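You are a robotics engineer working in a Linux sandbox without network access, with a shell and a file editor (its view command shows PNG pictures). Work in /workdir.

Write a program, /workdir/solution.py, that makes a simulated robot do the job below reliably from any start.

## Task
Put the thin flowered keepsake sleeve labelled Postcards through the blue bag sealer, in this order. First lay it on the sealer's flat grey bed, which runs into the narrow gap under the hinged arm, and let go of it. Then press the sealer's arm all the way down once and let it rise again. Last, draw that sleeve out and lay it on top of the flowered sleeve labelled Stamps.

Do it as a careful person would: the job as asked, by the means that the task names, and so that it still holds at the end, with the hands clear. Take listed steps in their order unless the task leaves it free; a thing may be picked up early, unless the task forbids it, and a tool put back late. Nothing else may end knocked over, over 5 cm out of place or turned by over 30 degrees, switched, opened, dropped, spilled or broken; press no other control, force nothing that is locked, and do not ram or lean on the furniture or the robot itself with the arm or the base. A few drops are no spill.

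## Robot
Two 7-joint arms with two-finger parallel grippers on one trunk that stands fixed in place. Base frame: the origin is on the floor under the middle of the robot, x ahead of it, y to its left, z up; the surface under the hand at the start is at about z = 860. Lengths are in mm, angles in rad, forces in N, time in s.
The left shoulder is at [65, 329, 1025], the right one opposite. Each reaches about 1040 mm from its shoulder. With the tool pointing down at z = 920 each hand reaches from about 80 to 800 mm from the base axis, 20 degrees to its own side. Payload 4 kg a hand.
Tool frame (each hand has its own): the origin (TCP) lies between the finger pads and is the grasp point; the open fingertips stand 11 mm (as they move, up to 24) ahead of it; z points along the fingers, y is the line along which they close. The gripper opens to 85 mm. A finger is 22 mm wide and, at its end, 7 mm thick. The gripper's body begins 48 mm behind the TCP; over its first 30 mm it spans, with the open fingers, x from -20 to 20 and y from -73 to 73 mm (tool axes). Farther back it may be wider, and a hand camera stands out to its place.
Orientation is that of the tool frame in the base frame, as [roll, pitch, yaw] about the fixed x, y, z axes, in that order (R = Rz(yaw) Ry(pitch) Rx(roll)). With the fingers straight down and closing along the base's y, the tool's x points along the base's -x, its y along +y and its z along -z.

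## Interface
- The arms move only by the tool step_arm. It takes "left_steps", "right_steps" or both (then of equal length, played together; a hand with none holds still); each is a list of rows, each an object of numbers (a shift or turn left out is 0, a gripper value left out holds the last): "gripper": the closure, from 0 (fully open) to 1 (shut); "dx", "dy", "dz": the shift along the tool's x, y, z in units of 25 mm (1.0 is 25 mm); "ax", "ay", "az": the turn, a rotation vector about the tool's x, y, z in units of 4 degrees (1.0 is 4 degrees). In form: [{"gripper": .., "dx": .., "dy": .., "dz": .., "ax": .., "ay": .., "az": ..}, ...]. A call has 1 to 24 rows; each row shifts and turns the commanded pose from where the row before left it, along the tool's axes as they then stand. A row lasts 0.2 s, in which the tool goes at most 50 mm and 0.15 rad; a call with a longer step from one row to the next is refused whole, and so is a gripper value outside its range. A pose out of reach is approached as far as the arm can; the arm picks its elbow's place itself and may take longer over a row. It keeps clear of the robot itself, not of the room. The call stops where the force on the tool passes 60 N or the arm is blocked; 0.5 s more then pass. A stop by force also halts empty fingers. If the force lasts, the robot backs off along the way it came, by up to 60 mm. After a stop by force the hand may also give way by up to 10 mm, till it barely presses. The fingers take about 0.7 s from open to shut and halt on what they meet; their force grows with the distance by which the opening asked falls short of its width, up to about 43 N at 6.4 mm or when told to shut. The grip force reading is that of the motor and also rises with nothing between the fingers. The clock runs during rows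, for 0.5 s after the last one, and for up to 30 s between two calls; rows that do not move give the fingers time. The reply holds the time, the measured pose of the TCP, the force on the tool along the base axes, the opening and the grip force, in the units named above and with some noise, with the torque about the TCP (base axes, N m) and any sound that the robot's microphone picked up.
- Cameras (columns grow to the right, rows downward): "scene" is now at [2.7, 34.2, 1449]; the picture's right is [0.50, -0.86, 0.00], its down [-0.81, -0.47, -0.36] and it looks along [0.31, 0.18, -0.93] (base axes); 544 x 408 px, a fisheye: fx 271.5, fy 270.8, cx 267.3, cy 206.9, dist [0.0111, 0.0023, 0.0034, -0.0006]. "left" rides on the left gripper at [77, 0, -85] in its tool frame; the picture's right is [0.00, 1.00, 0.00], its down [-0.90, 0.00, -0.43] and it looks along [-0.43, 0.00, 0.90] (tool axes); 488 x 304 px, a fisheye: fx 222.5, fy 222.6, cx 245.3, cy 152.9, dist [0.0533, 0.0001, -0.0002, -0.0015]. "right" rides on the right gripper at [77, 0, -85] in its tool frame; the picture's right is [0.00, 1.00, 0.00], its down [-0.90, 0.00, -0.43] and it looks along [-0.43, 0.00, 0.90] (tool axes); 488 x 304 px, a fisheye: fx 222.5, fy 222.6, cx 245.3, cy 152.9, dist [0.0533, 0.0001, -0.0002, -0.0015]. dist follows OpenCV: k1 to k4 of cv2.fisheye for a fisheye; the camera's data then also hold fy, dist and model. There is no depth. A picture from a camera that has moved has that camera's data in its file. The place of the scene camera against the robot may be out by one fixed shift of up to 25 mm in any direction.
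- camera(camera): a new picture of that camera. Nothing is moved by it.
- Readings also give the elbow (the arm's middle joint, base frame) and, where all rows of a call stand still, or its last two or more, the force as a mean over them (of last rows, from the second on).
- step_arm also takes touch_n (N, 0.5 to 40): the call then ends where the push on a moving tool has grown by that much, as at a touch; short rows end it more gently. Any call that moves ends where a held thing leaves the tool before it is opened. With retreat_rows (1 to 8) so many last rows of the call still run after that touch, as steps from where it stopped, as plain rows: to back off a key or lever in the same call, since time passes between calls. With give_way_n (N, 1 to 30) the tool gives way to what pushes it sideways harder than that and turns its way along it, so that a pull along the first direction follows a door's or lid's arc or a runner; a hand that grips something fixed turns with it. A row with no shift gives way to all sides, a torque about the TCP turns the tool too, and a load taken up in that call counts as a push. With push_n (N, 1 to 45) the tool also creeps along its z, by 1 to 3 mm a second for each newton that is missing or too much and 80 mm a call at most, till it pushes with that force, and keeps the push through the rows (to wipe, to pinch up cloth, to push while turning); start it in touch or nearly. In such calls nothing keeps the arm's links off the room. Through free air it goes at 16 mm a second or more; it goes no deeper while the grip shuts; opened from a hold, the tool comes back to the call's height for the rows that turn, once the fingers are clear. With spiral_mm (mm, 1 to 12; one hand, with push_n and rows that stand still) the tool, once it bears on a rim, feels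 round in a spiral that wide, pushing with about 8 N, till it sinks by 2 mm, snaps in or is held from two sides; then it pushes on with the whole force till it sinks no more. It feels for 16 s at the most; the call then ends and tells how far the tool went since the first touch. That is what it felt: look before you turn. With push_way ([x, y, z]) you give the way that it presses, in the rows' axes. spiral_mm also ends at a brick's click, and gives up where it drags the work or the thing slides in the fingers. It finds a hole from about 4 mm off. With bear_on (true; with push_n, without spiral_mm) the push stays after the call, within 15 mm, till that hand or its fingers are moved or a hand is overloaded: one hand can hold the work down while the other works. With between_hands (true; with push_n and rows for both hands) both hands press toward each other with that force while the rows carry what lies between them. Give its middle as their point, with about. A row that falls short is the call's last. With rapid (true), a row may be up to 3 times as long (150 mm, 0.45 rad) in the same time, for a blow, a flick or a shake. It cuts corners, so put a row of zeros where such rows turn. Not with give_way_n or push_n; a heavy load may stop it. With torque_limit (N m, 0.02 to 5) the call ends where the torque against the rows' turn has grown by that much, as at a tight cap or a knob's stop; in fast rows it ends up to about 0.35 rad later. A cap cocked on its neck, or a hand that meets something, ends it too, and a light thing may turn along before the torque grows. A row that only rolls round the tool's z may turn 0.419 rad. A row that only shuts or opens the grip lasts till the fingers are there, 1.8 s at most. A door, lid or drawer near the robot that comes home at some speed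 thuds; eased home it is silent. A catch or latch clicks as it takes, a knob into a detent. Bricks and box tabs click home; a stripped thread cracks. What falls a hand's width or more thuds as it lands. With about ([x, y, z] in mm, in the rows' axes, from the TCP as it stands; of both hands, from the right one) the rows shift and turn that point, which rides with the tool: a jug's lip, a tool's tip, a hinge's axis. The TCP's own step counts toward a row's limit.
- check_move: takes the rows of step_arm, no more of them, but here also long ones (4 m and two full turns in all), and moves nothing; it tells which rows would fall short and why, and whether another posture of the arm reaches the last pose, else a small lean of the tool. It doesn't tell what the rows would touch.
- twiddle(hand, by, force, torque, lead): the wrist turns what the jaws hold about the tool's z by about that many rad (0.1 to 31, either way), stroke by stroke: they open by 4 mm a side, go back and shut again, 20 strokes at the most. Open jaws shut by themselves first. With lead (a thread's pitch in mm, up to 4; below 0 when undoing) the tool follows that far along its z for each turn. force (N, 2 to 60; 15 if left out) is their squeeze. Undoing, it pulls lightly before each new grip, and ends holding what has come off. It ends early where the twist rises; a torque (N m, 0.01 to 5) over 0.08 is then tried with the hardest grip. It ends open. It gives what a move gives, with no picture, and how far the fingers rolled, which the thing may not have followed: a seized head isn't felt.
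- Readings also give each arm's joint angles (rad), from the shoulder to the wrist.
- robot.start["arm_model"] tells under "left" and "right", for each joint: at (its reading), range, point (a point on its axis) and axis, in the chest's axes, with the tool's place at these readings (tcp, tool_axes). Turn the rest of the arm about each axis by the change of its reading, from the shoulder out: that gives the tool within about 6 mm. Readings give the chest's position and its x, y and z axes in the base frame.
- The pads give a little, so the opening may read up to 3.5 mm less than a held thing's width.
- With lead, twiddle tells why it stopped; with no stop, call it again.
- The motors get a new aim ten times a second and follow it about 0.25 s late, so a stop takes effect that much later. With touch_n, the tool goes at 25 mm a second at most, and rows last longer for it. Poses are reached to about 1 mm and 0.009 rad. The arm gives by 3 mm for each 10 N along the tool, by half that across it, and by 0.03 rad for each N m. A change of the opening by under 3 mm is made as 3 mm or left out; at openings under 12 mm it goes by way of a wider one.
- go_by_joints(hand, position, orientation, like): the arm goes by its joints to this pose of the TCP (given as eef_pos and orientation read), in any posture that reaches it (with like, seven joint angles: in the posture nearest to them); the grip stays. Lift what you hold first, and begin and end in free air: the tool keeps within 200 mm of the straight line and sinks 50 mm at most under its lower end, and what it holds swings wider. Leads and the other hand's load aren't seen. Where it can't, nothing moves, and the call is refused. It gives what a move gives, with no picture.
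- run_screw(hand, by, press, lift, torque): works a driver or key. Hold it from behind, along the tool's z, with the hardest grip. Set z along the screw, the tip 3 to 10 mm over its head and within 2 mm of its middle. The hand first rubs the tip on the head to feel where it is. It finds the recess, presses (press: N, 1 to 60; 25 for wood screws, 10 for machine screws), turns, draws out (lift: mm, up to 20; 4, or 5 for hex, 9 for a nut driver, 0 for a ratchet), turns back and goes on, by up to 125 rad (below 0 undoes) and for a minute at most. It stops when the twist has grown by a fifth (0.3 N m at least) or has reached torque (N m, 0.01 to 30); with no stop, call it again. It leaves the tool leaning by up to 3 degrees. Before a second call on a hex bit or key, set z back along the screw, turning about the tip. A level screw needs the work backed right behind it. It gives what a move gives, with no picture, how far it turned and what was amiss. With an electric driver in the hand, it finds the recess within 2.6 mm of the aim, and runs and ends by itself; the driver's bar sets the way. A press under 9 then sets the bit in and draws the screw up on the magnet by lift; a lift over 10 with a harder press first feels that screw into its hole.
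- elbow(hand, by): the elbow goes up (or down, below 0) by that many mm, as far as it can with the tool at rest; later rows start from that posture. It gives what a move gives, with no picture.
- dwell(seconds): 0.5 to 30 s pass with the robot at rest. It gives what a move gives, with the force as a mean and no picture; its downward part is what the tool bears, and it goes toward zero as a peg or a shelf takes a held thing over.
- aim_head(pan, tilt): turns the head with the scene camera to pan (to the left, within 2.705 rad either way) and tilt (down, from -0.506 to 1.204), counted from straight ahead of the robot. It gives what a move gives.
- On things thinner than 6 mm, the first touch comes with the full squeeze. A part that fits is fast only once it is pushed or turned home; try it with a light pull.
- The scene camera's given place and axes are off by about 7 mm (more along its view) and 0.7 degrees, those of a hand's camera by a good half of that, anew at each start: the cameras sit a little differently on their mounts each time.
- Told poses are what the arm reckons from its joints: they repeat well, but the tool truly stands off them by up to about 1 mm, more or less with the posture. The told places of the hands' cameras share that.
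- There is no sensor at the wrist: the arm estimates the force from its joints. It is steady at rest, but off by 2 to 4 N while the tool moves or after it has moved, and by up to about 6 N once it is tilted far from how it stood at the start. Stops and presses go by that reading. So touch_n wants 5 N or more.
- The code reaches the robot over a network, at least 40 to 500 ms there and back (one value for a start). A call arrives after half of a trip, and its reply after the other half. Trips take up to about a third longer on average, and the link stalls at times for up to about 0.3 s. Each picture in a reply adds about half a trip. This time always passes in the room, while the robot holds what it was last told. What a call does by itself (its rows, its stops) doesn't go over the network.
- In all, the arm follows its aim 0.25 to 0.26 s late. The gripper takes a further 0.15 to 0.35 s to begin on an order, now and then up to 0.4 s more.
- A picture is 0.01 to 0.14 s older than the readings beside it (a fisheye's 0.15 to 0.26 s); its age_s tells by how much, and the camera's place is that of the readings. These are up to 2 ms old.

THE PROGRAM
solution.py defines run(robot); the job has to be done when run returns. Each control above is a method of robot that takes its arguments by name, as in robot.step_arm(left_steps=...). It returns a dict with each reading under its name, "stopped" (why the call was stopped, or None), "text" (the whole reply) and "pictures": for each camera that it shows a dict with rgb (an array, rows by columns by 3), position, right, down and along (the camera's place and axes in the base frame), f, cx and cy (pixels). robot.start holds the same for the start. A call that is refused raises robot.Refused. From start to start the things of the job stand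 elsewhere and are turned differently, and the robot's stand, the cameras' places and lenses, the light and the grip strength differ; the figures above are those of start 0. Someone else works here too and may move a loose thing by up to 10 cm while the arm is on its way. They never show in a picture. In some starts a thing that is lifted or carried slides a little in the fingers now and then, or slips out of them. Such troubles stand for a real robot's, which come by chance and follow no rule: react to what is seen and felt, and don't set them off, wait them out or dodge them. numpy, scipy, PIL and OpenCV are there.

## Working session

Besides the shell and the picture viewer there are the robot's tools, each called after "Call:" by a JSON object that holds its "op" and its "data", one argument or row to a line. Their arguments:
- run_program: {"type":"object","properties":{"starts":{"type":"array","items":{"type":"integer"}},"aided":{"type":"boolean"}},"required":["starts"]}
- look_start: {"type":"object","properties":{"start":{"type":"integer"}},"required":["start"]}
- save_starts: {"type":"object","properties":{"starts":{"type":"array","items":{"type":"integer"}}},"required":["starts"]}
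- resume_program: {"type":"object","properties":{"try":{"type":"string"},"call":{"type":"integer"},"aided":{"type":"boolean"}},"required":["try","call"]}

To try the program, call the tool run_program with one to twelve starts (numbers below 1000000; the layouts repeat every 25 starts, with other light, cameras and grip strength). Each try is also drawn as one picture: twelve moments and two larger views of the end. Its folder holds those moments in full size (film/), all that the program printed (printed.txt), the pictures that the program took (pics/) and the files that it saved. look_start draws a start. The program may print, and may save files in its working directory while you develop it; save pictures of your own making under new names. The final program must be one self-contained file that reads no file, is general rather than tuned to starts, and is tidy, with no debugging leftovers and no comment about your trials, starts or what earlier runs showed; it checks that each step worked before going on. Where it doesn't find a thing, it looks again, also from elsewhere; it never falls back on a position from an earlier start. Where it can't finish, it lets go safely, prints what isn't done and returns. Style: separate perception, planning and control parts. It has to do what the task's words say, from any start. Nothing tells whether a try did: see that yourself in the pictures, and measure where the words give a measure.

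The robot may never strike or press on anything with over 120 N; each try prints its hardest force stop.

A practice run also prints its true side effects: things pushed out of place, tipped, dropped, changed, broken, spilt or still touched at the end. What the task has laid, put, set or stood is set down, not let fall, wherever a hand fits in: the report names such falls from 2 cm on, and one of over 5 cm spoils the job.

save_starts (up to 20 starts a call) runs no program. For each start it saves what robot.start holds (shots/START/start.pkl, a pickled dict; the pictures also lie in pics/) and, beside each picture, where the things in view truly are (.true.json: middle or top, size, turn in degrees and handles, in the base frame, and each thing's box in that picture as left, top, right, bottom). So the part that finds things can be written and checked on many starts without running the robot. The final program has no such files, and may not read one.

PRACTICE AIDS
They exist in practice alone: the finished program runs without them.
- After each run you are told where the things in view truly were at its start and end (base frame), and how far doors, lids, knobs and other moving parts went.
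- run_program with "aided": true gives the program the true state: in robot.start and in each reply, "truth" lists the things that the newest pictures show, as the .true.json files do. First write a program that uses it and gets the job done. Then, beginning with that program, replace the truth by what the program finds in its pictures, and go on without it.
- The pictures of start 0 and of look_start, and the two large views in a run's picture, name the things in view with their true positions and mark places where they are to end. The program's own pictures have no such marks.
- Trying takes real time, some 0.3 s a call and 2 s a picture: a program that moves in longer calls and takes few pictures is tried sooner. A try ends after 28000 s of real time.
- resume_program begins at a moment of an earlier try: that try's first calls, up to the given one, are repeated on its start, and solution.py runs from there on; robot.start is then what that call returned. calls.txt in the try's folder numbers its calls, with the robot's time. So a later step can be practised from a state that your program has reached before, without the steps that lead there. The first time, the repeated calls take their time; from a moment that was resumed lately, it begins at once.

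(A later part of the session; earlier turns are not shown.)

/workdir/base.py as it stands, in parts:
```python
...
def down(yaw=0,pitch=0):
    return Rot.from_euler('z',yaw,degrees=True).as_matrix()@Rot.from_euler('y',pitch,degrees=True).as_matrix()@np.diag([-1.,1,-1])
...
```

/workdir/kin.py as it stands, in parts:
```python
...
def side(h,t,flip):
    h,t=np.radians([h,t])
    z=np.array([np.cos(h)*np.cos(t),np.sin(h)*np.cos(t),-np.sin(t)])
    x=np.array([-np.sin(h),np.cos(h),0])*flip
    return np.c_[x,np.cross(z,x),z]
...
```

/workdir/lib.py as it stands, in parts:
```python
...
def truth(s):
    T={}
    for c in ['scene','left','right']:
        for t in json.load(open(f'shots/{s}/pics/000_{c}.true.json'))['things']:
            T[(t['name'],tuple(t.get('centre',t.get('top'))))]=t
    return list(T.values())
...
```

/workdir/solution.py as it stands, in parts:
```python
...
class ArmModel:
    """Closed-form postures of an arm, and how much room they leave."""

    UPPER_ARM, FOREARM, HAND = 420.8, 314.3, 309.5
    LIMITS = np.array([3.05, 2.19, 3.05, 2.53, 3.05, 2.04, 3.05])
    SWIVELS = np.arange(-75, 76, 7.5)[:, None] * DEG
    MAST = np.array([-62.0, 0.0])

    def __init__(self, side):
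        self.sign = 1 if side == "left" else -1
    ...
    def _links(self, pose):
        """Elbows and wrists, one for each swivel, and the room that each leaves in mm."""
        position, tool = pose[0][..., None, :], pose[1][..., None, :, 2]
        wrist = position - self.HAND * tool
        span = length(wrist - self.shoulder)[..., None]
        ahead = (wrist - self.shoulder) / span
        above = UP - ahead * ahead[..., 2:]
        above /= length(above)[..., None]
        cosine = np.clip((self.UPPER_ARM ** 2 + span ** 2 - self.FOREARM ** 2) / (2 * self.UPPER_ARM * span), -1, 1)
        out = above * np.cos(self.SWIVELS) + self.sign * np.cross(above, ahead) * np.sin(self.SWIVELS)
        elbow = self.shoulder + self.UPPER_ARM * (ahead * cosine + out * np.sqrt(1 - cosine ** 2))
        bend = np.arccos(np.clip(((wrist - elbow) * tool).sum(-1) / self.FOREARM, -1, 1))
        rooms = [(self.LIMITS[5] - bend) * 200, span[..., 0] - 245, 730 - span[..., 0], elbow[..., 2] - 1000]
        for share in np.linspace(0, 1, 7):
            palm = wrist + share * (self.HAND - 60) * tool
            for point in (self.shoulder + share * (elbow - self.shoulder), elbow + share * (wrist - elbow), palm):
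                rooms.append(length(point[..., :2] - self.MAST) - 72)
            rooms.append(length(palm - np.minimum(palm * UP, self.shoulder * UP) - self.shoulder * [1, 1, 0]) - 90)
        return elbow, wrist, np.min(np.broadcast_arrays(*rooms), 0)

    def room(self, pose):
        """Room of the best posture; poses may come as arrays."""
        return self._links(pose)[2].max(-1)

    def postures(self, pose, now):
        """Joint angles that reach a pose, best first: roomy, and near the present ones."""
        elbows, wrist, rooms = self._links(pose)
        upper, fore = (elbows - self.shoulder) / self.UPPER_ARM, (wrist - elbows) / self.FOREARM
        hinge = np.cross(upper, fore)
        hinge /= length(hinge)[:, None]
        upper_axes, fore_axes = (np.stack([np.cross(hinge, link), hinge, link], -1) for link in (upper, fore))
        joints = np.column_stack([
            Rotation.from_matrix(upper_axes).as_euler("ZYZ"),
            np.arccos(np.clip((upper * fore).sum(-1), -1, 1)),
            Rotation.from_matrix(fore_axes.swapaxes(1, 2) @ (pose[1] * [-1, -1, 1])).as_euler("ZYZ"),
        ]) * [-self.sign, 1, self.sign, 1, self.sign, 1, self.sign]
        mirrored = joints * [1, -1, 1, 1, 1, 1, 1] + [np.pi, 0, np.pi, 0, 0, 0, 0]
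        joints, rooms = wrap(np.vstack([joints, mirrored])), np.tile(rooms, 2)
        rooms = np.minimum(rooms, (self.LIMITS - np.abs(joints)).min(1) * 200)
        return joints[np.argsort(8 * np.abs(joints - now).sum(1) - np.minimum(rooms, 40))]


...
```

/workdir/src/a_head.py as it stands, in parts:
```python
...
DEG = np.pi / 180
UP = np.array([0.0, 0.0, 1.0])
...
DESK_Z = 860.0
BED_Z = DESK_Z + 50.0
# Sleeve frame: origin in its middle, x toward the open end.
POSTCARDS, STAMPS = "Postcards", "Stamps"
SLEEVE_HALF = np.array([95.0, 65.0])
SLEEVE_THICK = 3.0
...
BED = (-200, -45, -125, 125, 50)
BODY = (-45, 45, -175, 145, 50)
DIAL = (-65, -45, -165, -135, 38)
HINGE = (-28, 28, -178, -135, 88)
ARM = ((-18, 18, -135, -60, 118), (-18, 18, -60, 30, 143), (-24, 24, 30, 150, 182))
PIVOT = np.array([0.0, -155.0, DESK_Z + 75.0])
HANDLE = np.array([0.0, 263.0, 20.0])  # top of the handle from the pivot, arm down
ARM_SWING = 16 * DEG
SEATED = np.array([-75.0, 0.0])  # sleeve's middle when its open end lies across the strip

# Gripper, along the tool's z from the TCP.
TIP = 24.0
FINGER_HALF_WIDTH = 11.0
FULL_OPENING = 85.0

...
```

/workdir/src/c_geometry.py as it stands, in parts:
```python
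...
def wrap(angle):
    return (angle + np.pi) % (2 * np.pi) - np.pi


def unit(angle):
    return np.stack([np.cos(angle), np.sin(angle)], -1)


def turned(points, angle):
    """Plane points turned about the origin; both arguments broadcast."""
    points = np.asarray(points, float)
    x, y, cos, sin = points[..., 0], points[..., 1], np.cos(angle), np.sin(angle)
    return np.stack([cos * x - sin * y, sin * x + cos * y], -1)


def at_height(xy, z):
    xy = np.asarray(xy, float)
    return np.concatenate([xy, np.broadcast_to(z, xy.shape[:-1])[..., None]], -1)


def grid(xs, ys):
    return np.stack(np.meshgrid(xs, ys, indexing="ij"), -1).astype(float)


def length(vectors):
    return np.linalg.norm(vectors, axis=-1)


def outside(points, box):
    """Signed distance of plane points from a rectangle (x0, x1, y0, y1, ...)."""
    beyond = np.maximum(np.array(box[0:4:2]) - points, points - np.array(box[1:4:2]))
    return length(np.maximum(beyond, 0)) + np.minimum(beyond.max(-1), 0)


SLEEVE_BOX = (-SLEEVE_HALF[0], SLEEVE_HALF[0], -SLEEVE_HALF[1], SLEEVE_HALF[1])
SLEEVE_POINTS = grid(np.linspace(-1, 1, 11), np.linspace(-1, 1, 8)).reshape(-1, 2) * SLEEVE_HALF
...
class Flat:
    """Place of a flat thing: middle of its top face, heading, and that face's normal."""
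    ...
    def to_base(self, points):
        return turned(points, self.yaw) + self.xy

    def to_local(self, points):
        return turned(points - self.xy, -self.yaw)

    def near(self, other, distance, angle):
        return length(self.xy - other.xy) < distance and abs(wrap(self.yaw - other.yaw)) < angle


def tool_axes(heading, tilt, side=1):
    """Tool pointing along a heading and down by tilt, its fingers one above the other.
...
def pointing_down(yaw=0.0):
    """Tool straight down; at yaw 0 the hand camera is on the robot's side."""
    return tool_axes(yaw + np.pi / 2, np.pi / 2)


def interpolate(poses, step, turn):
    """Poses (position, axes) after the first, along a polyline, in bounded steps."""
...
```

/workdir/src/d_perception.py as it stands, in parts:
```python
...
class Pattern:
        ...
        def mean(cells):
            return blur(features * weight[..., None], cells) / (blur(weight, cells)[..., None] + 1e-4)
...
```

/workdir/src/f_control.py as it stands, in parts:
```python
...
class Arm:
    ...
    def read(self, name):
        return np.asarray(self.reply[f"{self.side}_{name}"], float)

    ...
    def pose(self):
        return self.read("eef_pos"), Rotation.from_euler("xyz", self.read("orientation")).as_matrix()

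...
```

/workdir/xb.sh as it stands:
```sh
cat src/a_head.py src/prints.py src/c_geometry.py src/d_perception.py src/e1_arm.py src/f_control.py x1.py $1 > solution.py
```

```bash
cd /workdir
python - <<'EOF'
s=open('src/a_head.py').read()
s=s.replace('''POSTCARDS, STAMPS = "Postcards", "Stamps"
''','''POSTCARDS, STAMPS, SEALER = "Postcards", "Stamps", "sealer"
''')
s=s.replace('''DIAL = (''','''LEGS = ((-200, -45, 105, 128, 50), (-200, -45, -128, -105, 50))
DIAL = (''')
s=s.replace('''PIVOT = np.array([0.0, -155.0, DESK_Z + 75.0])
HANDLE = np.array([0.0, 263.0, 20.0])  # top of the handle from the pivot, arm down
ARM_SWING = 16 * DEG
SEATED = np.array([-75.0, 0.0])  # sleeve's middle when its open end lies across the strip
''','''PIVOT = np.array([-155.0, DESK_Z + 75.0])  # y and z
HANDLE = np.array([263.0, 20.0])  # top of the handle from the pivot, with the arm down
ARM_SWING = 16 * DEG
''')
s=s.replace('''FINGER_HALF_WIDTH = 11.0
''','''FINGER_HALF_WIDTH, FINGER_THICK = 11.0, 7.0
''')
open('src/a_head.py','w').write(s)
EOF
cat > src/e1_arm.py <<'EOF'


# ---------------------------------------------------------------------------
# Planning
# ---------------------------------------------------------------------------

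TRAVEL_Z = 1110.0  # at this height the hand passes over all that stands on the desk
PINCH_TILT = 6 * DEG
INSET = 13.0  # how far inside the sleeve's edge the TCP pinches it

# Places of the sleeve's middle in the sealer's frame. Seated, its open end lies across the
# strip; it keeps away from the hinge, where the arm would meet it before being down.
TURNING = np.array([-128.0, 0.0])
SEATED = np.array([-72.0, 30.0])
DRAWN_X = -145.0


class ArmModel:
    """Closed-form postures of an arm, and how much room they leave."""

    UPPER_ARM, FOREARM, HAND = 420.8, 314.3, 309.5
    LIMITS = np.array([3.05, 2.19, 3.05, 2.53, 3.05, 2.04, 3.05])
    SWIVELS = np.arange(-75, 76, 7.5)[:, None] * DEG
    MAST = np.array([-62.0, 0.0])

    def __init__(self, side):
        self.side, self.sign = side, 1 if side == "left" else -1
        self.shoulder = np.array([60.0, 330.0 * self.sign, 1025.0])

    def upright(self, xy):
        """Tool straight down over a point, turned so that the last joint has room both ways."""
        x, y = xy - self.shoulder[:2]
        return pointing_down(np.arctan2(y, x) + self.sign * 45 * DEG)

    def _links(self, pose):
        """Elbows and wrists, one for each swivel, and the room that each leaves in mm."""
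        position, tool = pose[0][..., None, :], pose[1][..., None, :, 2]
        wrist = position - self.HAND * tool
        span = length(wrist - self.shoulder)[..., None]
        ahead = (wrist - self.shoulder) / span
        above = UP - ahead * ahead[..., 2:]
        above /= length(above)[..., None]
        cosine = np.clip((self.UPPER_ARM ** 2 + span ** 2 - self.FOREARM ** 2) / (2 * self.UPPER_ARM * span), -1, 1)
        out = above * np.cos(self.SWIVELS) + self.sign * np.cross(above, ahead) * np.sin(self.SWIVELS)
        elbow = self.shoulder + self.UPPER_ARM * (ahead * cosine + out * np.sqrt(1 - cosine ** 2))
        bend = np.arccos(np.clip(((wrist - elbow) * tool).sum(-1) / self.FOREARM, -1, 1))
        rooms = [(self.LIMITS[5] - bend) * 200, span[..., 0] - 245, 730 - span[..., 0], elbow[..., 2] - 1000,
                 wrist[..., 0] - self.MAST[0] + 5]
        for share in np.linspace(0, 1, 7):
            palm = wrist + share * (self.HAND - 60) * tool
            for point in (self.shoulder + share * (elbow - self.shoulder), elbow + share * (wrist - elbow), palm):
                rooms.append(length(point[..., :2] - self.MAST) - 80)
            rooms += [length(palm[..., :2] - self.shoulder[:2] * [1, sign]) - 95 for sign in (1, -1)]
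        return elbow, wrist, np.min(np.broadcast_arrays(*rooms), 0)

    def room(self, pose):
        """Room of the best posture; poses may come as arrays."""
        return self._links(pose)[2].max(-1)

    def postures(self, pose, now):
        """Joint angles that reach a pose, best first: roomy, and near the present ones."""
        elbows, wrist, rooms = self._links(pose)
        upper, fore = (elbows - self.shoulder) / self.UPPER_ARM, (wrist - elbows) / self.FOREARM
        hinge = np.cross(upper, fore)
        hinge /= length(hinge)[:, None]
        upper_axes, fore_axes = (np.stack([np.cross(hinge, link), hinge, link], -1) for link in (upper, fore))
        joints = np.column_stack([
            Rotation.from_matrix(upper_axes).as_euler("ZYZ"),
            np.arccos(np.clip((upper * fore).sum(-1), -1, 1)),
            Rotation.from_matrix(fore_axes.swapaxes(1, 2) @ (pose[1] * [-1, -1, 1])).as_euler("ZYZ"),
        ]) * [-self.sign, 1, self.sign, 1, self.sign, 1, self.sign]
        mirrored = joints * [1, -1, 1, 1, 1, 1, 1] + [np.pi, 0, np.pi, 0, 0, 0, 0]
        joints, rooms = wrap(np.vstack([joints, mirrored])), np.tile(rooms, 2)
        rooms = np.minimum(rooms, (self.LIMITS - np.abs(joints)).min(1) * 200)
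        return joints[np.argsort(8 * np.abs(joints - now).sum(1) - np.minimum(rooms, 80))]


LEFT, RIGHT = ArmModel("left"), ArmModel("right")
EOF
cat > src/e2_plan.py <<'EOF'


def hand_spheres(poses, opening=0.0):
    """Centres and radii of spheres that cover the hand behind its fingertips, at each pose."""
    paired = [(0, 17 + opening / 2, -20, 13), (0, 43 + 0.15 * opening, -62, 19), (55, 30, -150, 22)]
    single = [(0, 0, -100, 40), (0, 0, -140, 42), (0, 0, -180, 45), (0, 0, -230, 48), (0, 0, -310, 60),
              (77, 0, -85, 25), (50, 0, -100, 20)]
    spheres = np.array(single + paired + [(x, -y, z, radius) for x, y, z, radius in paired])
    return np.array([position + spheres[:, :3] @ axes.T for position, axes in poses]), spheres[:, 3]


def over_box(frame, box, points):
    """Distance of points from a box that stands on the desk."""
    beside, above = outside(frame.to_local(points[..., :2]), box), points[..., 2] - DESK_Z - box[4]
    return np.hypot(np.maximum(beside, 0), np.maximum(above, 0)) + np.minimum(np.maximum(beside, above), 0)


def ranked(candidates, count=6):
    """The best few of (score, plan) pairs, without their scores."""
    return [plan for _, plan in sorted(candidates, key=lambda candidate: -candidate[0])[:count]]


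@dataclass
class Scene:
    """Where things are; edge is the desk's front edge, with x pointing into the desk."""
    edge: Flat
    sealer: Flat
    stamps: Flat
    sleeve: Flat

    @property
    def on_bed(self):
        return self.sleeve.z > (DESK_Z + BED_Z) / 2

    def bed_place(self, xy, yaw):
        return Flat(self.sealer.to_base(xy), yaw, BED_Z + SLEEVE_THICK)

    def depth(self, points):
        """How far points lie inside the top that bears the sleeve."""
        if self.on_bed:
            return -outside(self.sealer.to_local(points), (BED[0], BODY[1], BED[2], BED[3]))
        return self.edge.to_local(points)[..., 0]

    def headroom(self, centres, radii=0.0):
        """Least distance of spheres from the sealer."""
        return min((over_box(self.sealer, box, centres) - radii).min() for box in (BED, BODY, DIAL, HINGE, *ARM))

    def from_robot(self, points):
        return np.minimum(*(length(points - arm.shoulder[:2]) - 48 for arm in (LEFT, RIGHT)))

    def sliding_room(self, middles, yaw):
        """Distance of the flat sleeve, with its middle at each of these, from what would stop it."""
        points = middles[..., None, :] + turned(SLEEVE_POINTS, yaw)
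        local = self.sealer.to_local(points)
        if self.on_bed:
            return outside(local, HINGE).min(-1)
        rooms = [outside(local, box) for box in (BODY, DIAL, *LEGS)]
        return np.min(rooms + [outside(self.stamps.to_local(points), SLEEVE_BOX), self.from_robot(points)], 0).min(-1)


def raised(pose, z=TRAVEL_Z):
    return at_height(pose[0][:2], max(z, pose[0][2])), pose[1]


def plan_look(xy):
    """A pose from which the left hand's camera has a free view of what lies at xy."""
    axes = LEFT.upright(xy)
    return at_height(xy, TRAVEL_Z) - 20 * axes[:, 0], axes


def plan_park(arm):
    xy = np.array([330.0, 430.0 if arm is LEFT else -540.0])
    return at_height(xy, TRAVEL_Z + 40), arm.upright(xy)


def plan_route(scene, goal):
    """Points for the sleeve's middle to pass on its way to goal: straight, or round one corner."""
    start, yaw = scene.sleeve.xy, scene.sleeve.yaw
    offsets = np.arange(-8, 9) * 25.0
    corners = np.vstack([(start + goal) / 2, scene.edge.to_base(
        grid(offsets, offsets).reshape(-1, 2) + [scene.edge.to_local(goal)[0], scene.edge.to_local(start)[1]])])
    corners = corners[scene.depth(corners) >= min(scene.depth(start), scene.depth(goal)) - 1]
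    shares = np.linspace(0, 1, 13)[1:, None, None]
    passed = np.concatenate([start + shares * (corners - start), corners + shares * (goal - corners)])
    scrape = np.maximum(6 - scene.sliding_room(passed, yaw), 0).mean(0)
    return np.array([start, corners[np.argmin(length(corners - start) + length(goal - corners) + 100 * scrape)], goal])


def plan_slide(scene, route):
    """Paths for a shut fingertip that presses on the sleeve and draws it along a route."""
    candidates = []
    axes = LEFT.upright(route.mean(0))
    for spot in SLEEVE_POINTS[outside(SLEEVE_POINTS, SLEEVE_BOX) < -12]:
        tips = route + turned(spot, scene.sleeve.yaw)
        path = [(at_height(tip, scene.sleeve.height_at(tips[0]) + TIP), axes) for tip in tips]
        room = min(scene.depth(tips).min() - FINGER_HALF_WIDTH,
                   scene.headroom(*hand_spheres(path[:1] + interpolate(path, 30, 1))))
        if room > 3:
            candidates.append((min(room, 25) - 0.03 * length(spot), path))
    return ranked(candidates, 2)


def leaning_tips(arm, contacts, z):
    """Poses that rest one corner of the shut fingertips on these points, leaning outward and back."""
    lean = np.array([-12, 16 * arm.sign]) * DEG
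    upright = arm.upright(contacts.mean(0) + arm.HAND * lean)
    axes = Rotation.from_rotvec([-lean[1], lean[0], 0]).as_matrix() @ upright
    corner = axes @ (np.array([FINGER_HALF_WIDTH, FINGER_THICK, TIP]) * -np.sign(axes[2]))
    return [(at_height(contact, z) - corner, axes) for contact in contacts]


def plan_turn(scene, angle):
    """Paths for a fingertip of each hand that turn the sleeve about its middle, or None.

    The farther apart the fingertips are, the less friction they need.
    """
    sleeve, candidates = scene.sleeve, []
    sweep = sleeve.yaw + np.linspace(0, angle, int(abs(angle) / (4 * DEG)) + 2)
    for way in unit(np.arange(0, 360, 4) * DEG):
        spot = way / np.abs(way / (SLEEVE_HALF - 11)).max()
        offsets = turned(spot, sweep)
        if offsets[:, 1].min() < 40 or min(scene.depth(sleeve.xy + arm.sign * offsets).min() for arm in (LEFT, RIGHT)) < 10:
            continue
        paths = [leaning_tips(arm, sleeve.xy + arm.sign * offsets, sleeve.z) for arm in (LEFT, RIGHT)]
        (left, radii), (right, _) = map(hand_spheres, paths)
        apart = (length(left[:, :, None] - right[:, None]) - radii[:, None] - radii).min()
        room = min(apart, scene.headroom(left, radii), scene.headroom(right, radii))
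        if room > 10:
            candidates.append((length(spot) + min(room, 25), paths))
    return next(iter(ranked(candidates)), None)


def plan_press(sealer):
    """Poses of a shut fingertip that follow the handle's arc from the top to the bottom."""
    arc = PIVOT + turned(HANDLE, np.linspace(ARM_SWING, 0, 17))
    tips = sealer.to_base(np.column_stack([np.zeros(len(arc)), arc[:, 0]]))
    return [(at_height(tip, z + TIP), LEFT.upright(tips[0])) for tip, z in zip(tips, arc[:, 1])]


@dataclass(frozen=True)
class Grasp:
    """The TCP's spot and the hand's heading in the sleeve's frame, and the hand camera's side."""
    spot: np.ndarray
    angle: float
    side: int

    @property
    def outline(self):
        """The sleeve's points: how far ahead of the TCP, and how far left of it."""
        return turned(SLEEVE_POINTS - self.spot, -self.angle)

    @property
    def rise(self):
        """Height of the TCP over a top at which the held sleeve just clears it."""
        return max(20.0, self.outline[:, 0].max() * np.sin(PINCH_TILT) + 4)

    @property
    def opening(self):
        return 2 * (self.rise + 8)

    def carried(self, poses):
        ahead, left = self.outline.T[..., None]
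        return np.array([position + ahead * axes[:, 2] + left * self.side * axes[:, 0] for position, axes in poses])

    def approach(self, place):
        """Poses that bring the lower finger under the overhang of a sleeve at place."""
        heading = place.yaw + self.angle
        tcp = at_height(place.to_base(self.spot), place.z - SLEEVE_THICK + self.rise)
        back = tcp - 38 * at_height(unit(heading), 0.0)
        return [(position, tool_axes(heading, tilt, self.side))
                for position, tilt in ((back + 90 * UP, 40 * DEG), (back, 25 * DEG), (tcp, PINCH_TILT))]


def standoff(angle):
    """How far outside an edge the TCP keeps when the hand meets it at this angle from square."""
    return TIP * np.abs(np.cos(angle)) + FINGER_HALF_WIDTH * np.abs(np.sin(angle)) + 6


def edge_stations(edge, z, span):
    """TCP points beside a front edge that the level left hand reaches, with headings and room."""
    angles, alongs = grid(np.arange(30, 81, 5) * DEG, span).reshape(-1, 2).T
    tcps, headings = edge.to_base(np.column_stack([-standoff(angles), alongs])), edge.yaw + angles
    rooms = np.min([LEFT.room((at_height(tcps, z + up) - back * at_height(unit(headings), 0.0), tool_axes(headings, tilt)))
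                    for back, up, tilt in ((0, 25, PINCH_TILT), (0, 85, PINCH_TILT), (38, 115, 40 * DEG))], 0)
    return tcps[rooms > 5], headings[rooms > 5], rooms[rooms > 5]


def desk_stations(scene):
    return edge_stations(scene.edge, DESK_Z, np.arange(0, 260, 5.0) - scene.edge.xy[1])


def pull_back(scene, place):
    """How far a sleeve at place has to come out toward the robot before it can rise past the bed."""
    local = scene.sealer.to_local(place.to_base(SLEEVE_POINTS))
    return max(np.where(np.abs(local[:, 1]) < BED[3] + 10, local[:, 0] - BED[0] + 8, 0).max(), 0)


def desk_grasps(scene, place, stations):
    """Scored grasps for a sleeve that lies at place and overhangs the desk's edge."""
    tcps, headings, rooms = stations
    spots, angles = place.to_local(tcps), headings - place.yaw

    def inside(hand_points):
        return -outside(spots + turned(np.array(hand_points)[:, None], angles), SLEEVE_BOX)
    hold = inside([(0, 0), (15, 0)]).min(0)
    fouls = inside([(-28, -20), (-28, 0), (-28, 20), (-55, -45), (-55, 45), (-55, 100)]).max(0)
    scores = 3 * np.minimum(hold, INSET) + np.minimum(rooms, 30) + np.minimum(-fouls, 5)
    return [(scores[i], Grasp(spots[i], angles[i], 1)) for i in np.flatnonzero((hold > 6) & (fouls < 0))]


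def plan_desk_overhang(scene):
    """Where on the desk's edge the sleeve, turned as it is, is best pinched; or None."""
    stations, candidates = desk_stations(scene), []
    for depth, along in grid(np.arange(20, 60, 2.0), np.arange(100, 300, 10.0) - scene.edge.xy[1]).reshape(-1, 2):
        place = replace(scene.sleeve, xy=scene.edge.to_base([depth, along]))
        pull = pull_back(scene, place)
        pulled = place.to_base(SLEEVE_POINTS) - pull * unit(scene.sealer.yaw)
        room = min(scene.sliding_room(place.xy, place.yaw), scene.from_robot(pulled).min())
        if room > 8 and pull < 35:
            best = max((score for score, _ in desk_grasps(scene, place, stations)), default=0)
            if best > 40:
                candidates.append((best + 2 * min(depth, 26) + min(room, 20) - 0.5 * pull, place))
    return next(iter(ranked(candidates)), None)


def plan_bed_places(scene, grasp):
    """Places where a held sleeve can be let go on the bed, the hand still beyond its front edge."""
    front = scene.bed_place([BED[0], 0.0], scene.sealer.yaw)
    candidates = []
    for tcp, heading, room in zip(*edge_stations(front, BED_Z, np.arange(-140, 60, 10.0))):
        yaw = heading - grasp.angle
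        place = replace(front, xy=tcp - turned(grasp.spot, yaw), yaw=yaw)
        depth, aside = front.to_local(place.xy)
        if depth > 18 and abs(aside) < 70:
            askew = abs(wrap(yaw - front.yaw)) / DEG
            candidates.append((2 * min(depth, 34) + min(room, 35) - 0.1 * abs(aside) - 0.1 * askew, place))
    return ranked(candidates, 3)


def plan_bed_carry(scene, grasp, place):
    """Poses from the pinch at the desk's edge to just over place on the bed."""
    start, end = grasp.approach(scene.sleeve)[-1], grasp.approach(place)[-1]
    clear = start[0] - pull_back(scene, scene.sleeve) * at_height(unit(scene.sealer.yaw), 0.0)
    return [(clear, start[1]), raised((clear, start[1]), end[0][2] + 14), raised(end, end[0][2] + 14)]


def square_grasp(scene, yaw):
    """The grasp at the middle of that side of the sleeve which faces the bed's left edge."""
    angle = np.round(wrap(scene.sealer.yaw - np.pi / 2 - yaw) / (np.pi / 2)) * np.pi / 2
    return Grasp(-unit(angle) * (SLEEVE_HALF - INSET), angle, -1)


def plan_bed_overhang(scene, yaw):
    """Where the sleeve overhangs the bed's left edge far enough for its square grasp."""
    grasp = square_grasp(scene, yaw)
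    askew = wrap(yaw + grasp.angle - scene.sealer.yaw + np.pi / 2)
    offset = turned(grasp.spot, yaw - scene.sealer.yaw)
    return scene.bed_place([DRAWN_X, BED[3] + standoff(askew) - offset[1]], yaw)


@dataclass(frozen=True)
class Laying:
    """Poses that carry the sleeve to over its goal, and poses with openings that set it down."""
    carry: list
    lower: list
    openings: list
    askew: float


def plan_lowering(grasp, goal, heading, tilt):
    """Poses and openings that set a held sleeve down at goal in the middle of a top.

    Its far edge lands first. The hand then tips up, opens, lowers the near edge
    on its lower finger and draws that finger out.
    """
    (near, _), (far, _) = grasp.outline.min(0), grasp.outline.max(0)
    ahead, depth, overlap = at_height(unit(heading), 0.0), far - near, TIP - near
    aside = turned([0, grasp.outline[:, 1].mean()], heading)
    far_edge = at_height(goal.xy - aside, goal.z) + (depth / 2 - 4) * ahead
    steep = tilt + 21 * DEG
    lowest = np.arcsin((FINGER_THICK * np.cos(steep) + 3 + overlap * np.sin(steep)) / depth)
    poses, openings = [], []
    for share in np.linspace(0, 1, 11):
        axes = tool_axes(heading, tilt + share * (steep - tilt), grasp.side)
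        slope, opening = tilt + share * (lowest - tilt), SLEEVE_THICK + 42 * share ** 0.7
        near_edge = far_edge + depth * (np.sin(slope) * UP - np.cos(slope) * ahead)
        poses.append((near_edge - near * axes[:, 2] + opening / 2 * axes[:, 1] * np.sign(axes[2, 1]), axes))
        openings.append(opening)
    away = poses[-1][0] - (overlap * np.cos(steep) + 25) * ahead, tool_axes(heading, steep + 10 * DEG, grasp.side)
    poses += interpolate([poses[-1], away], 4, 1)
    return poses, openings + openings[-1:] * (len(poses) - len(openings))


def plan_layings(scene, grasp, start):
    """Ways to take the sleeve from the pose start to the top of the Stamps sleeve, best first.

    What stands behind the sealer or beyond the Stamps sleeve is unknown, so the
    hand comes from the side of the bed or of the robot.
    """
    sealer, stamps, candidates = scene.sealer, scene.stamps, []
    for heading, tilt in grid(sealer.yaw + np.arange(-120, 11, 5) * DEG, np.array([24, 33, 42]) * DEG).reshape(-1, 2):
        lower, openings = plan_lowering(grasp, stamps, heading, tilt)
        centres, radii = hand_spheres([lower[0], lower[5], lower[10], lower[-1]], 30)
        room = scene.headroom(centres, radii)
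        reach = min(LEFT.room(pose) for pose in (lower[0], lower[-1], raised(lower[0], 1000), raised(lower[-1])))
        behind = (sealer.to_local(centres[..., :2])[..., 0] + radii).max() - max(sealer.to_local(stamps.xy)[0] + 50, BODY[1])
        carry = plan_stamps_carry(scene, grasp, start, lower[0]) if min(room - 10, reach - 15, -behind) > 0 else None
        if carry:
            askew = abs(wrap(2 * (heading - grasp.angle - stamps.yaw))) / 2 / DEG
            score = min(room, 25) + 0.5 * min(reach, 50) - askew - 0.6 * tilt / DEG - 0.2 * (carry[0][0][2] - BED_Z)
            candidates.append((score, Laying(carry, lower, openings, askew)))
    return ranked(candidates, 12)


def plan_stamps_carry(scene, grasp, start, end):
    """The lowest way from start to over end that keeps hand and sleeve off the sealer, or None."""
    heading = np.arctan2(start[1][1, 2], start[1][0, 2])
    first, last = scene.sealer.to_local(np.array([start[0][:2], end[0][:2]]))
    corner = scene.sealer.to_base([min(first[0], last[0]), last[1]])
    for z in BED_Z + np.array([70.0, 90.0, 115.0, 145.0]):
        lifted = at_height(start[0][:2], z), tool_axes(heading, 18 * DEG, grasp.side)
        carry = [lifted, (at_height(corner, z), end[1]), raised(end, z)]
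        poses = interpolate(carry, 25, 0.2)
        if min(scene.headroom(*hand_spheres(poses)), scene.headroom(grasp.carried(poses))) > 12:
            return carry
    return None


def plan_drawn_yaw(scene):
    """How the sleeve should be turned on the bed, so that it can be laid square on the other."""
    def cost(yaw):
        grasp = square_grasp(scene, yaw)
        layings = plan_layings(scene, grasp, grasp.approach(plan_bed_overhang(scene, yaw))[-1])
        return min((laying.askew for laying in layings[:3]), default=180) + 0.3 * abs(wrap(yaw - scene.sleeve.yaw)) / DEG
    return min(scene.sealer.yaw + np.arange(4) * np.pi / 2, key=cost)
EOF
python - <<'EOF'
s=open('src/c_geometry.py').read()
s=s.replace('''    def near(self''','''    def height_at(self, point):
        return self.z - (point - self.xy) @ self.normal[:2] / self.normal[2]

    def near(self''')
open('src/c_geometry.py','w').write(s)
EOF
cat > build.sh <<'EOF'
cat src/a_head.py src/prints.py src/c_geometry.py src/d_perception.py src/e1_arm.py src/e2_plan.py src/f_control.py src/g_job.py > sol.py 2>/dev/null
true
EOF
sh build.sh
cat > t_plan.py <<'EOF'
import warnings,time;warnings.simplefilter('ignore')
from sol import *
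import lib
np.set_printoptions(precision=0,suppress=True)
def scene_of(s):
    T=lib.truth(s);S=sorted([t for t in T if t['name']=='keepsake sleeve'],key=lambda t:-t['centre'][1])
    sealer=Flat(np.array([t for t in T if t['name']=='bag sealer bed'][0]['top'][:2])+[70,0],0.,910.)
    F=[Flat(np.array(t['centre'][:2]),(t['yaw']+90)*DEG,863.) for t in S]
    return Scene(Flat(np.array([sealer.xy[0]-310,100.]),0.),sealer,F[1],F[0])
if __name__=='__main__':
  for s in range(25):
    sc=scene_of(s);t0=time.time()
    pl=plan_desk_overhang(sc)
    if pl is None: print(s,'no station',sc.sleeve.yaw/DEG);continue
    route=plan_route(sc,pl.xy);sl=plan_slide(sc,route)
    sc.sleeve=pl;G=desk_grasps(sc,pl,desk_stations(sc));g=ranked(G)[0]
    B=plan_bed_places(sc,g)
    o=f'{s} E{sc.edge.xy[0]:.0f} yaw{wrap(pl.yaw)/DEG:.0f} at{pl.xy} d{sc.depth(pl.xy):.0f} via{route[1]} tip{sl[0][0][0][:2] if sl else None} pull{pull_back(sc,pl):.0f} spot{g.spot} h{wrap(g.angle+pl.yaw)/DEG:.0f} tcp{pl.to_base(g.spot)} sc{max(a for a,_ in G):.0f}'
    if B: o+=f' | bed{sc.sealer.to_local(B[0].xy)} h{wrap(g.angle+B[0].yaw)/DEG:.0f}'
    t1=time.time()
    sc.sleeve=sc.bed_place(SEATED,0.);y=plan_drawn_yaw(sc);g=square_grasp(sc,y)
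    Ls=plan_layings(sc,g,g.approach(plan_bed_overhang(sc,y))[-1])
    if Ls:
        l=Ls[0];z=l.lower[0][1][:,2]
        o+=f' | yaw{y/DEG:.0f} n{len(Ls)} h{np.arctan2(z[1],z[0])/DEG:.0f} t{-np.arcsin(z[2])/DEG:.0f} ask{l.askew:.0f} z{l.carry[0][0][2]-910:.0f}'
    print(o,f'{t1-t0:.1f}s {time.time()-t1:.1f}s')
  sc=scene_of(6)
  for y in (-100,-90,-70,-50,-45,-20,-8,45,100):
    sc.sleeve=sc.bed_place(TURNING,y*DEG);p=plan_turn(sc,np.clip(-y,-50,50)*DEG)
    print(y,None if p is None else (length(p[0][0][0]-p[1][0][0]).round(),p[0][0][0],p[0][-1][0]))
EOF
python t_plan.py
```

```text
0 E200 yaw91 at[226. 210.] d26 via[226. 199.] tip[270. 149.] pull0 spot[-74.  52.] h70 tcp[175. 135.] sc74 | bed[-153.   -3.] h45 | yaw0 n12 h-70 t33 ask1 z70 0.6s 3.7s
1 E150 yaw-90 at[174. 140.] d24 via[174. 118.] tip[218.  68.] pull0 spot[ 80. -52.] h60 tcp[122.  60.] sc74 | bed[-160.   64.] h45 | yaw0 n12 h-80 t42 ask2 z90 0.5s 4.0s
2 E150 yaw-90 at[174. 140.] d24 via[182. 128.] tip[218. 117.] pull0 spot[ 80. -52.] h60 tcp[122.  60.] sc74 | bed[-165.   70.] h50 | yaw0 n12 h-80 t24 ask1 z70 0.5s 5.3s
3 E150 yaw-83 at[170. 130.] d20 via[170. 136.] tip[216.  81.] pull0 spot[ 69. -56.] h60 tcp[122.  55.] sc61 | bed[-165.   60.] h45 | yaw0 n12 h-105 t33 ask1 z70 0.5s 4.5s
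4 E200 yaw81 at[226. 290.] d26 via[226. 151.] tip[262. 168.] pull0 spot[-82.  38.] h70 tcp[175. 215.] sc74 | bed[-150.   -0.] h40 | yaw0 n12 h-120 t24 ask20 z70 0.5s 2.9s
5 E150 yaw-90 at[174. 140.] d24 via[182. 128.] tip[218. 117.] pull0 spot[ 80. -52.] h60 tcp[122.  60.] sc74 | bed[-165.   70.] h50 | yaw270 n12 h-55 t33 ask12 z90 0.5s 4.7s
6 E200 yaw-90 at[226. 210.] d26 via[226. 192.] tip[268. 117.] pull0 spot[ 75. -51.] h70 tcp[175. 135.] sc74 | bed[-161.   -1.] h55 | yaw0 n12 h-30 t24 ask41 z145 0.5s 4.7s
7 E200 yaw-90 at[226. 210.] d26 via[226. 192.] tip[268. 117.] pull0 spot[ 75. -51.] h70 tcp[175. 135.] sc74 | bed[-161.   -1.] h55 | yaw0 n12 h-65 t24 ask0 z70 0.5s 3.3s
8 E150 yaw-90 at[174. 140.] d24 via[182. 128.] tip[218. 117.] pull0 spot[ 80. -52.] h60 tcp[122.  60.] sc74 | bed[-165.   70.] h50 | yaw0 n12 h-85 t24 ask0 z70 0.5s 4.5s
9 E150 yaw-88 at[172. 140.] d22 via[172. 126.] tip[220.  39.] pull0 spot[ 78. -52.] h60 tcp[122.  60.] sc73 | bed[-167.   20.] h50 | yaw0 n12 h-65 t42 ask1 z70 0.6s 2.7s
10 E200 yaw-90 at[226. 210.] d26 via[226. 192.] tip[268. 117.] pull0 spot[ 75. -51.] h70 tcp[175. 135.] sc74 | bed[-161.   -1.] h55 | yaw0 n12 h-50 t24 ask32 z70 0.5s 2.9s
11 E200 yaw-90 at[226. 210.] d26 via[226. 192.] tip[268. 117.] pull0 spot[ 75. -51.] h70 tcp[175. 135.] sc74 | bed[-161.   -1.] h55 | yaw0 n12 h-35 t33 ask1 z70 0.5s 3.4s
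12 E200 yaw-90 at[226. 200.] d26 via[226. 192.] tip[268. 167.] pull0 spot[ 80. -52.] h65 tcp[174. 120.] sc74 | bed[-164.   -0.] h55 | yaw0 n12 h-110 t33 ask2 z70 0.5s 4.5s
13 E200 yaw-90 at[226. 200.] d26 via[226. 192.] tip[268. 167.] pull0 spot[ 80. -52.] h65 tcp[174. 120.] sc74 | bed[-164.   -0.] h55 | yaw0 n12 h-35 t24 ask21 z145 0.6s 4.7s
14 E150 yaw-90 at[174. 140.] d24 via[174. 143.] tip[218. 168.] pull0 spot[ 80. -52.] h60 tcp[122.  60.] sc74 | bed[-165.   20.] h50 | yaw0 n12 h-85 t33 ask26 z70 0.5s 5.0s
15 E250 yaw85 at[276. 290.] d26 via[276. 157.] tip[316. 150.] pull0 spot[-79.  48.] h55 tcp[221. 215.] sc74 | bed[-151.    5.] h30 | yaw90 n12 h-10 t24 ask2 z145 0.5s 4.5s
16 E200 yaw-84 at[224. 230.] d24 via[235. 195.] tip[259. 123.] pull0 spot[ 75. -53.] h80 tcp[179. 150.] sc71 | bed[-154.    3.] h55 | yaw0 n12 h0 t24 ask26 z70 0.5s 3.0s
17 E150 yaw-90 at[174. 140.] d24 via[182. 128.] tip[218. 117.] pull0 spot[ 80. -52.] h60 tcp[122.  60.] sc74 | bed[-165.   70.] h50 | yaw0 n12 h-25 t24 ask20 z70 0.4s 3.1s
18 E150 yaw-90 at[174. 140.] d24 via[174. 142.] tip[218. 167.] pull0 spot[ 80. -52.] h60 tcp[122.  60.] sc74 | bed[-165.   20.] h50 | yaw0 n12 h-40 t42 ask1 z90 0.4s 2.5s
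19 E200 yaw95 at[224. 230.] d24 via[224. 224.] tip[257. 187.] pull0 spot[-76.  52.] h80 tcp[179. 150.] sc74 | bed[-146.    2.] h40 | yaw0 n12 h-45 t24 ask2 z145 0.5s 4.7s
20 E200 yaw-89 at[226. 210.] d26 via[226. 207.] tip[270. 157.] pull0 spot[ 74. -52.] h70 tcp[175. 135.] sc74 | bed[-161.   -1.] h55 | yaw0 n12 h-95 t33 ask1 z70 0.5s 4.6s
21 E150 yaw-90 at[174. 140.] d24 via[182. 128.] tip[218. 117.] pull0 spot[ 80. -52.] h60 tcp[122.  60.] sc74 | bed[-165.   70.] h50 | yaw0 n12 h-30 t24 ask24 z145 0.4s 4.7s
22 E150 yaw-83 at[170. 140.] d20 via[170. 144.] tip[221. 107.] pull0 spot[ 69. -56.] h60 tcp[122.  65.] sc61 | bed[-165.   20.] h45 | yaw0 n12 h-20 t33 ask31 z70 0.4s 3.1s
23 E150 yaw-90 at[174. 140.] d24 via[182. 128.] tip[218. 117.] pull0 spot[ 80. -52.] h60 tcp[122.  60.] sc74 | bed[-165.   70.] h50 | yaw0 n12 h10 t33 ask6 z90 0.5s 2.7s
24 E200 yaw-90 at[226. 200.] d26 via[226. 192.] tip[268. 167.] pull0 spot[ 80. -52.] h65 tcp[174. 120.] sc74 | bed[-164.   -0.] h55 | yaw270 n12 h-60 t33 ask2 z90 0.5s 4.8s
-100 (np.float64(171.0), array([425., 216., 938.]), array([348., 228., 938.]))
-90 (np.float64(186.0), array([426., 223., 938.]), array([343., 233., 938.]))
-70 (np.float64(190.0), array([394., 236., 938.]), array([313., 217., 938.]))
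-50 (np.float64(149.0), array([378., 217., 938.]), array([317., 194., 938.]))
-45 (np.float64(151.0), array([371., 217., 938.]), array([316., 194., 938.]))
-20 (np.float64(161.0), array([356., 222., 938.]), array([334., 207., 938.]))
-8 (np.float64(160.0), array([342., 213., 938.]), array([334., 206., 938.]))
45 (np.float64(149.0), array([374., 217., 938.]), array([429., 194., 938.]))
100 (np.float64(195.0), array([315., 214., 938.]), array([393., 232., 938.]))
```

```bash
cd /workdir; cat > t_fit.py <<'EOF'
import warnings,re,itertools;warnings.simplefilter('ignore')
from sol import *
D=[]
for l in open('runs/012_start7/printed.txt'):
    w=l.split()
    if len(w)==2 and w[0].isdigit(): x,z=map(float,w)
    elif len(w)==13 and w[0].isdigit():
        for h,r in zip((40,50,60,70,80,90),w[2::2]): D.append((x,float(w[0]),z,h,r))
m=LEFT
F=[]
for x,y,z,h,r in D:
    u=at_height(unit(h*DEG),0);tcp=np.array([x,y,z]);ax=tool_axes(h*DEG,6*DEG)
    P=[(tcp-35*u+70*UP,tool_axes(h*DEG,40*DEG)),(tcp-35*u,tool_axes(h*DEG,25*DEG)),(tcp,ax),(tcp+(65 if z<900 else 15)*UP,ax)]
    f=[]
    for p in P:
        e,w,_=m._links(p);t=p[1][:,2];S=m.shoulder
        sh=np.linspace(0,1,9)[:,None,None]
        up,fo,pa=S+sh*(e-S),e+sh*(w-e),(w+sh*250*t)+0*e
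        d=lambda q,c:length(q[...,:2]-c).min(0)
        f.append([(2.04-np.arccos(((w-e)*t).sum(-1)/314.3))*200,d(up,m.MAST),d(fo,m.MAST),d(pa,m.MAST),np.minimum(d(pa,[60,-330]),d(fo,[60,-330])),np.minimum(length(fo-[-10,0,1480]).min(0),length(up-[-10,0,1480]).min(0))])
    F.append(f)
F=np.array(F);ok=np.array([d[4]=='ok' for d in D])
res=[]
for a,b,c,e,g,q in itertools.product((60,80,100,120),(70,80,90,100,110,120,130),(70,90,110),(95,110,125,140),(0,130,160,190,220),(0,-10)):
    room=(F-np.array([q,a,b,c,e,g])[:,None]).min(2).max(2).min(1)
    t=room[~ok].max();res.append(((room[ok]>t).sum(),t,q,a,b,c,e,g))
res.sort(reverse=True);print(ok.sum(),res[:8])
_,t,q,a,b,c,e,g=res[0];room=(F-np.array([q,a,b,c,e,g])[:,None]).min(2).max(2).min(1)
for i in range(0,72,6): print(D[i][:2],' '.join(f'{room[j]:4.0f} {D[j][4]:4s}' for j in range(i,i+6)))
EOF
python t_fit.py
```

```text
128 [(np.int64(108), np.float64(6.928714844102942), -10, 100, 120, 110, 95, 220), (np.int64(108), np.float64(6.928714844102942), -10, 100, 120, 110, 95, 190), (np.int64(108), np.float64(6.928714844102942), -10, 100, 120, 110, 95, 160), (np.int64(108), np.float64(6.928714844102942), -10, 100, 120, 110, 95, 130), (np.int64(108), np.float64(6.928714844102942), -10, 100, 120, 110, 95, 0), (np.int64(108), np.float64(6.928714844102942), -10, 100, 120, 90, 95, 220), (np.int64(108), np.float64(6.928714844102942), -10, 100, 120, 90, 95, 190), (np.int64(108), np.float64(6.928714844102942), -10, 100, 120, 90, 95, 160)]
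(125.0, 30.0)  -12 2B!     7 2B     -5 5B    -18 3O!   -45 3O!   -32 3O! 
(125.0, 60.0)  -36 2B!    -5 2B!    -7 5B     -9 3O    -15 3O!   -15 3O! 
(125.0, 90.0)  -59 2B!   -24 2B!     2 ok      7 ok      4 ok      1 5B! 
(125.0, 120.0)  -81 2B!   -44 2B!    -8 3B     15 ok     16 ok     16 ok  
(125.0, 150.0) -102 2B!   -63 2B!   -23 3B     14 ok     26 ok     28 ok  
(125.0, 180.0)  -98 2B!   -89 2B!   -45 2B!     1 ok     41 ok     40 ok  
(175.0, 30.0)   -3 ok     -3 ok     -7 3O    -31 3O!   -17 3O!   -26 4J6!
(175.0, 60.0)   -7 ok      6 ok      7 ok     -1 3O     -5 3O!   -11 4J6!
(175.0, 90.0)  -30 ok      9 ok     10 ok     12 ok     12 ok      4 ok  
(175.0, 120.0)  -58 2B!   -12 ok     24 ok     24 ok     21 ok     21 ok  
(175.0, 150.0)  -82 2B!   -35 2B     12 ok     29 ok     29 ok     32 ok  
(175.0, 180.0) -102 2B!   -52 2B!    -5 ok     39 ok     38 ok     41 ok  
```

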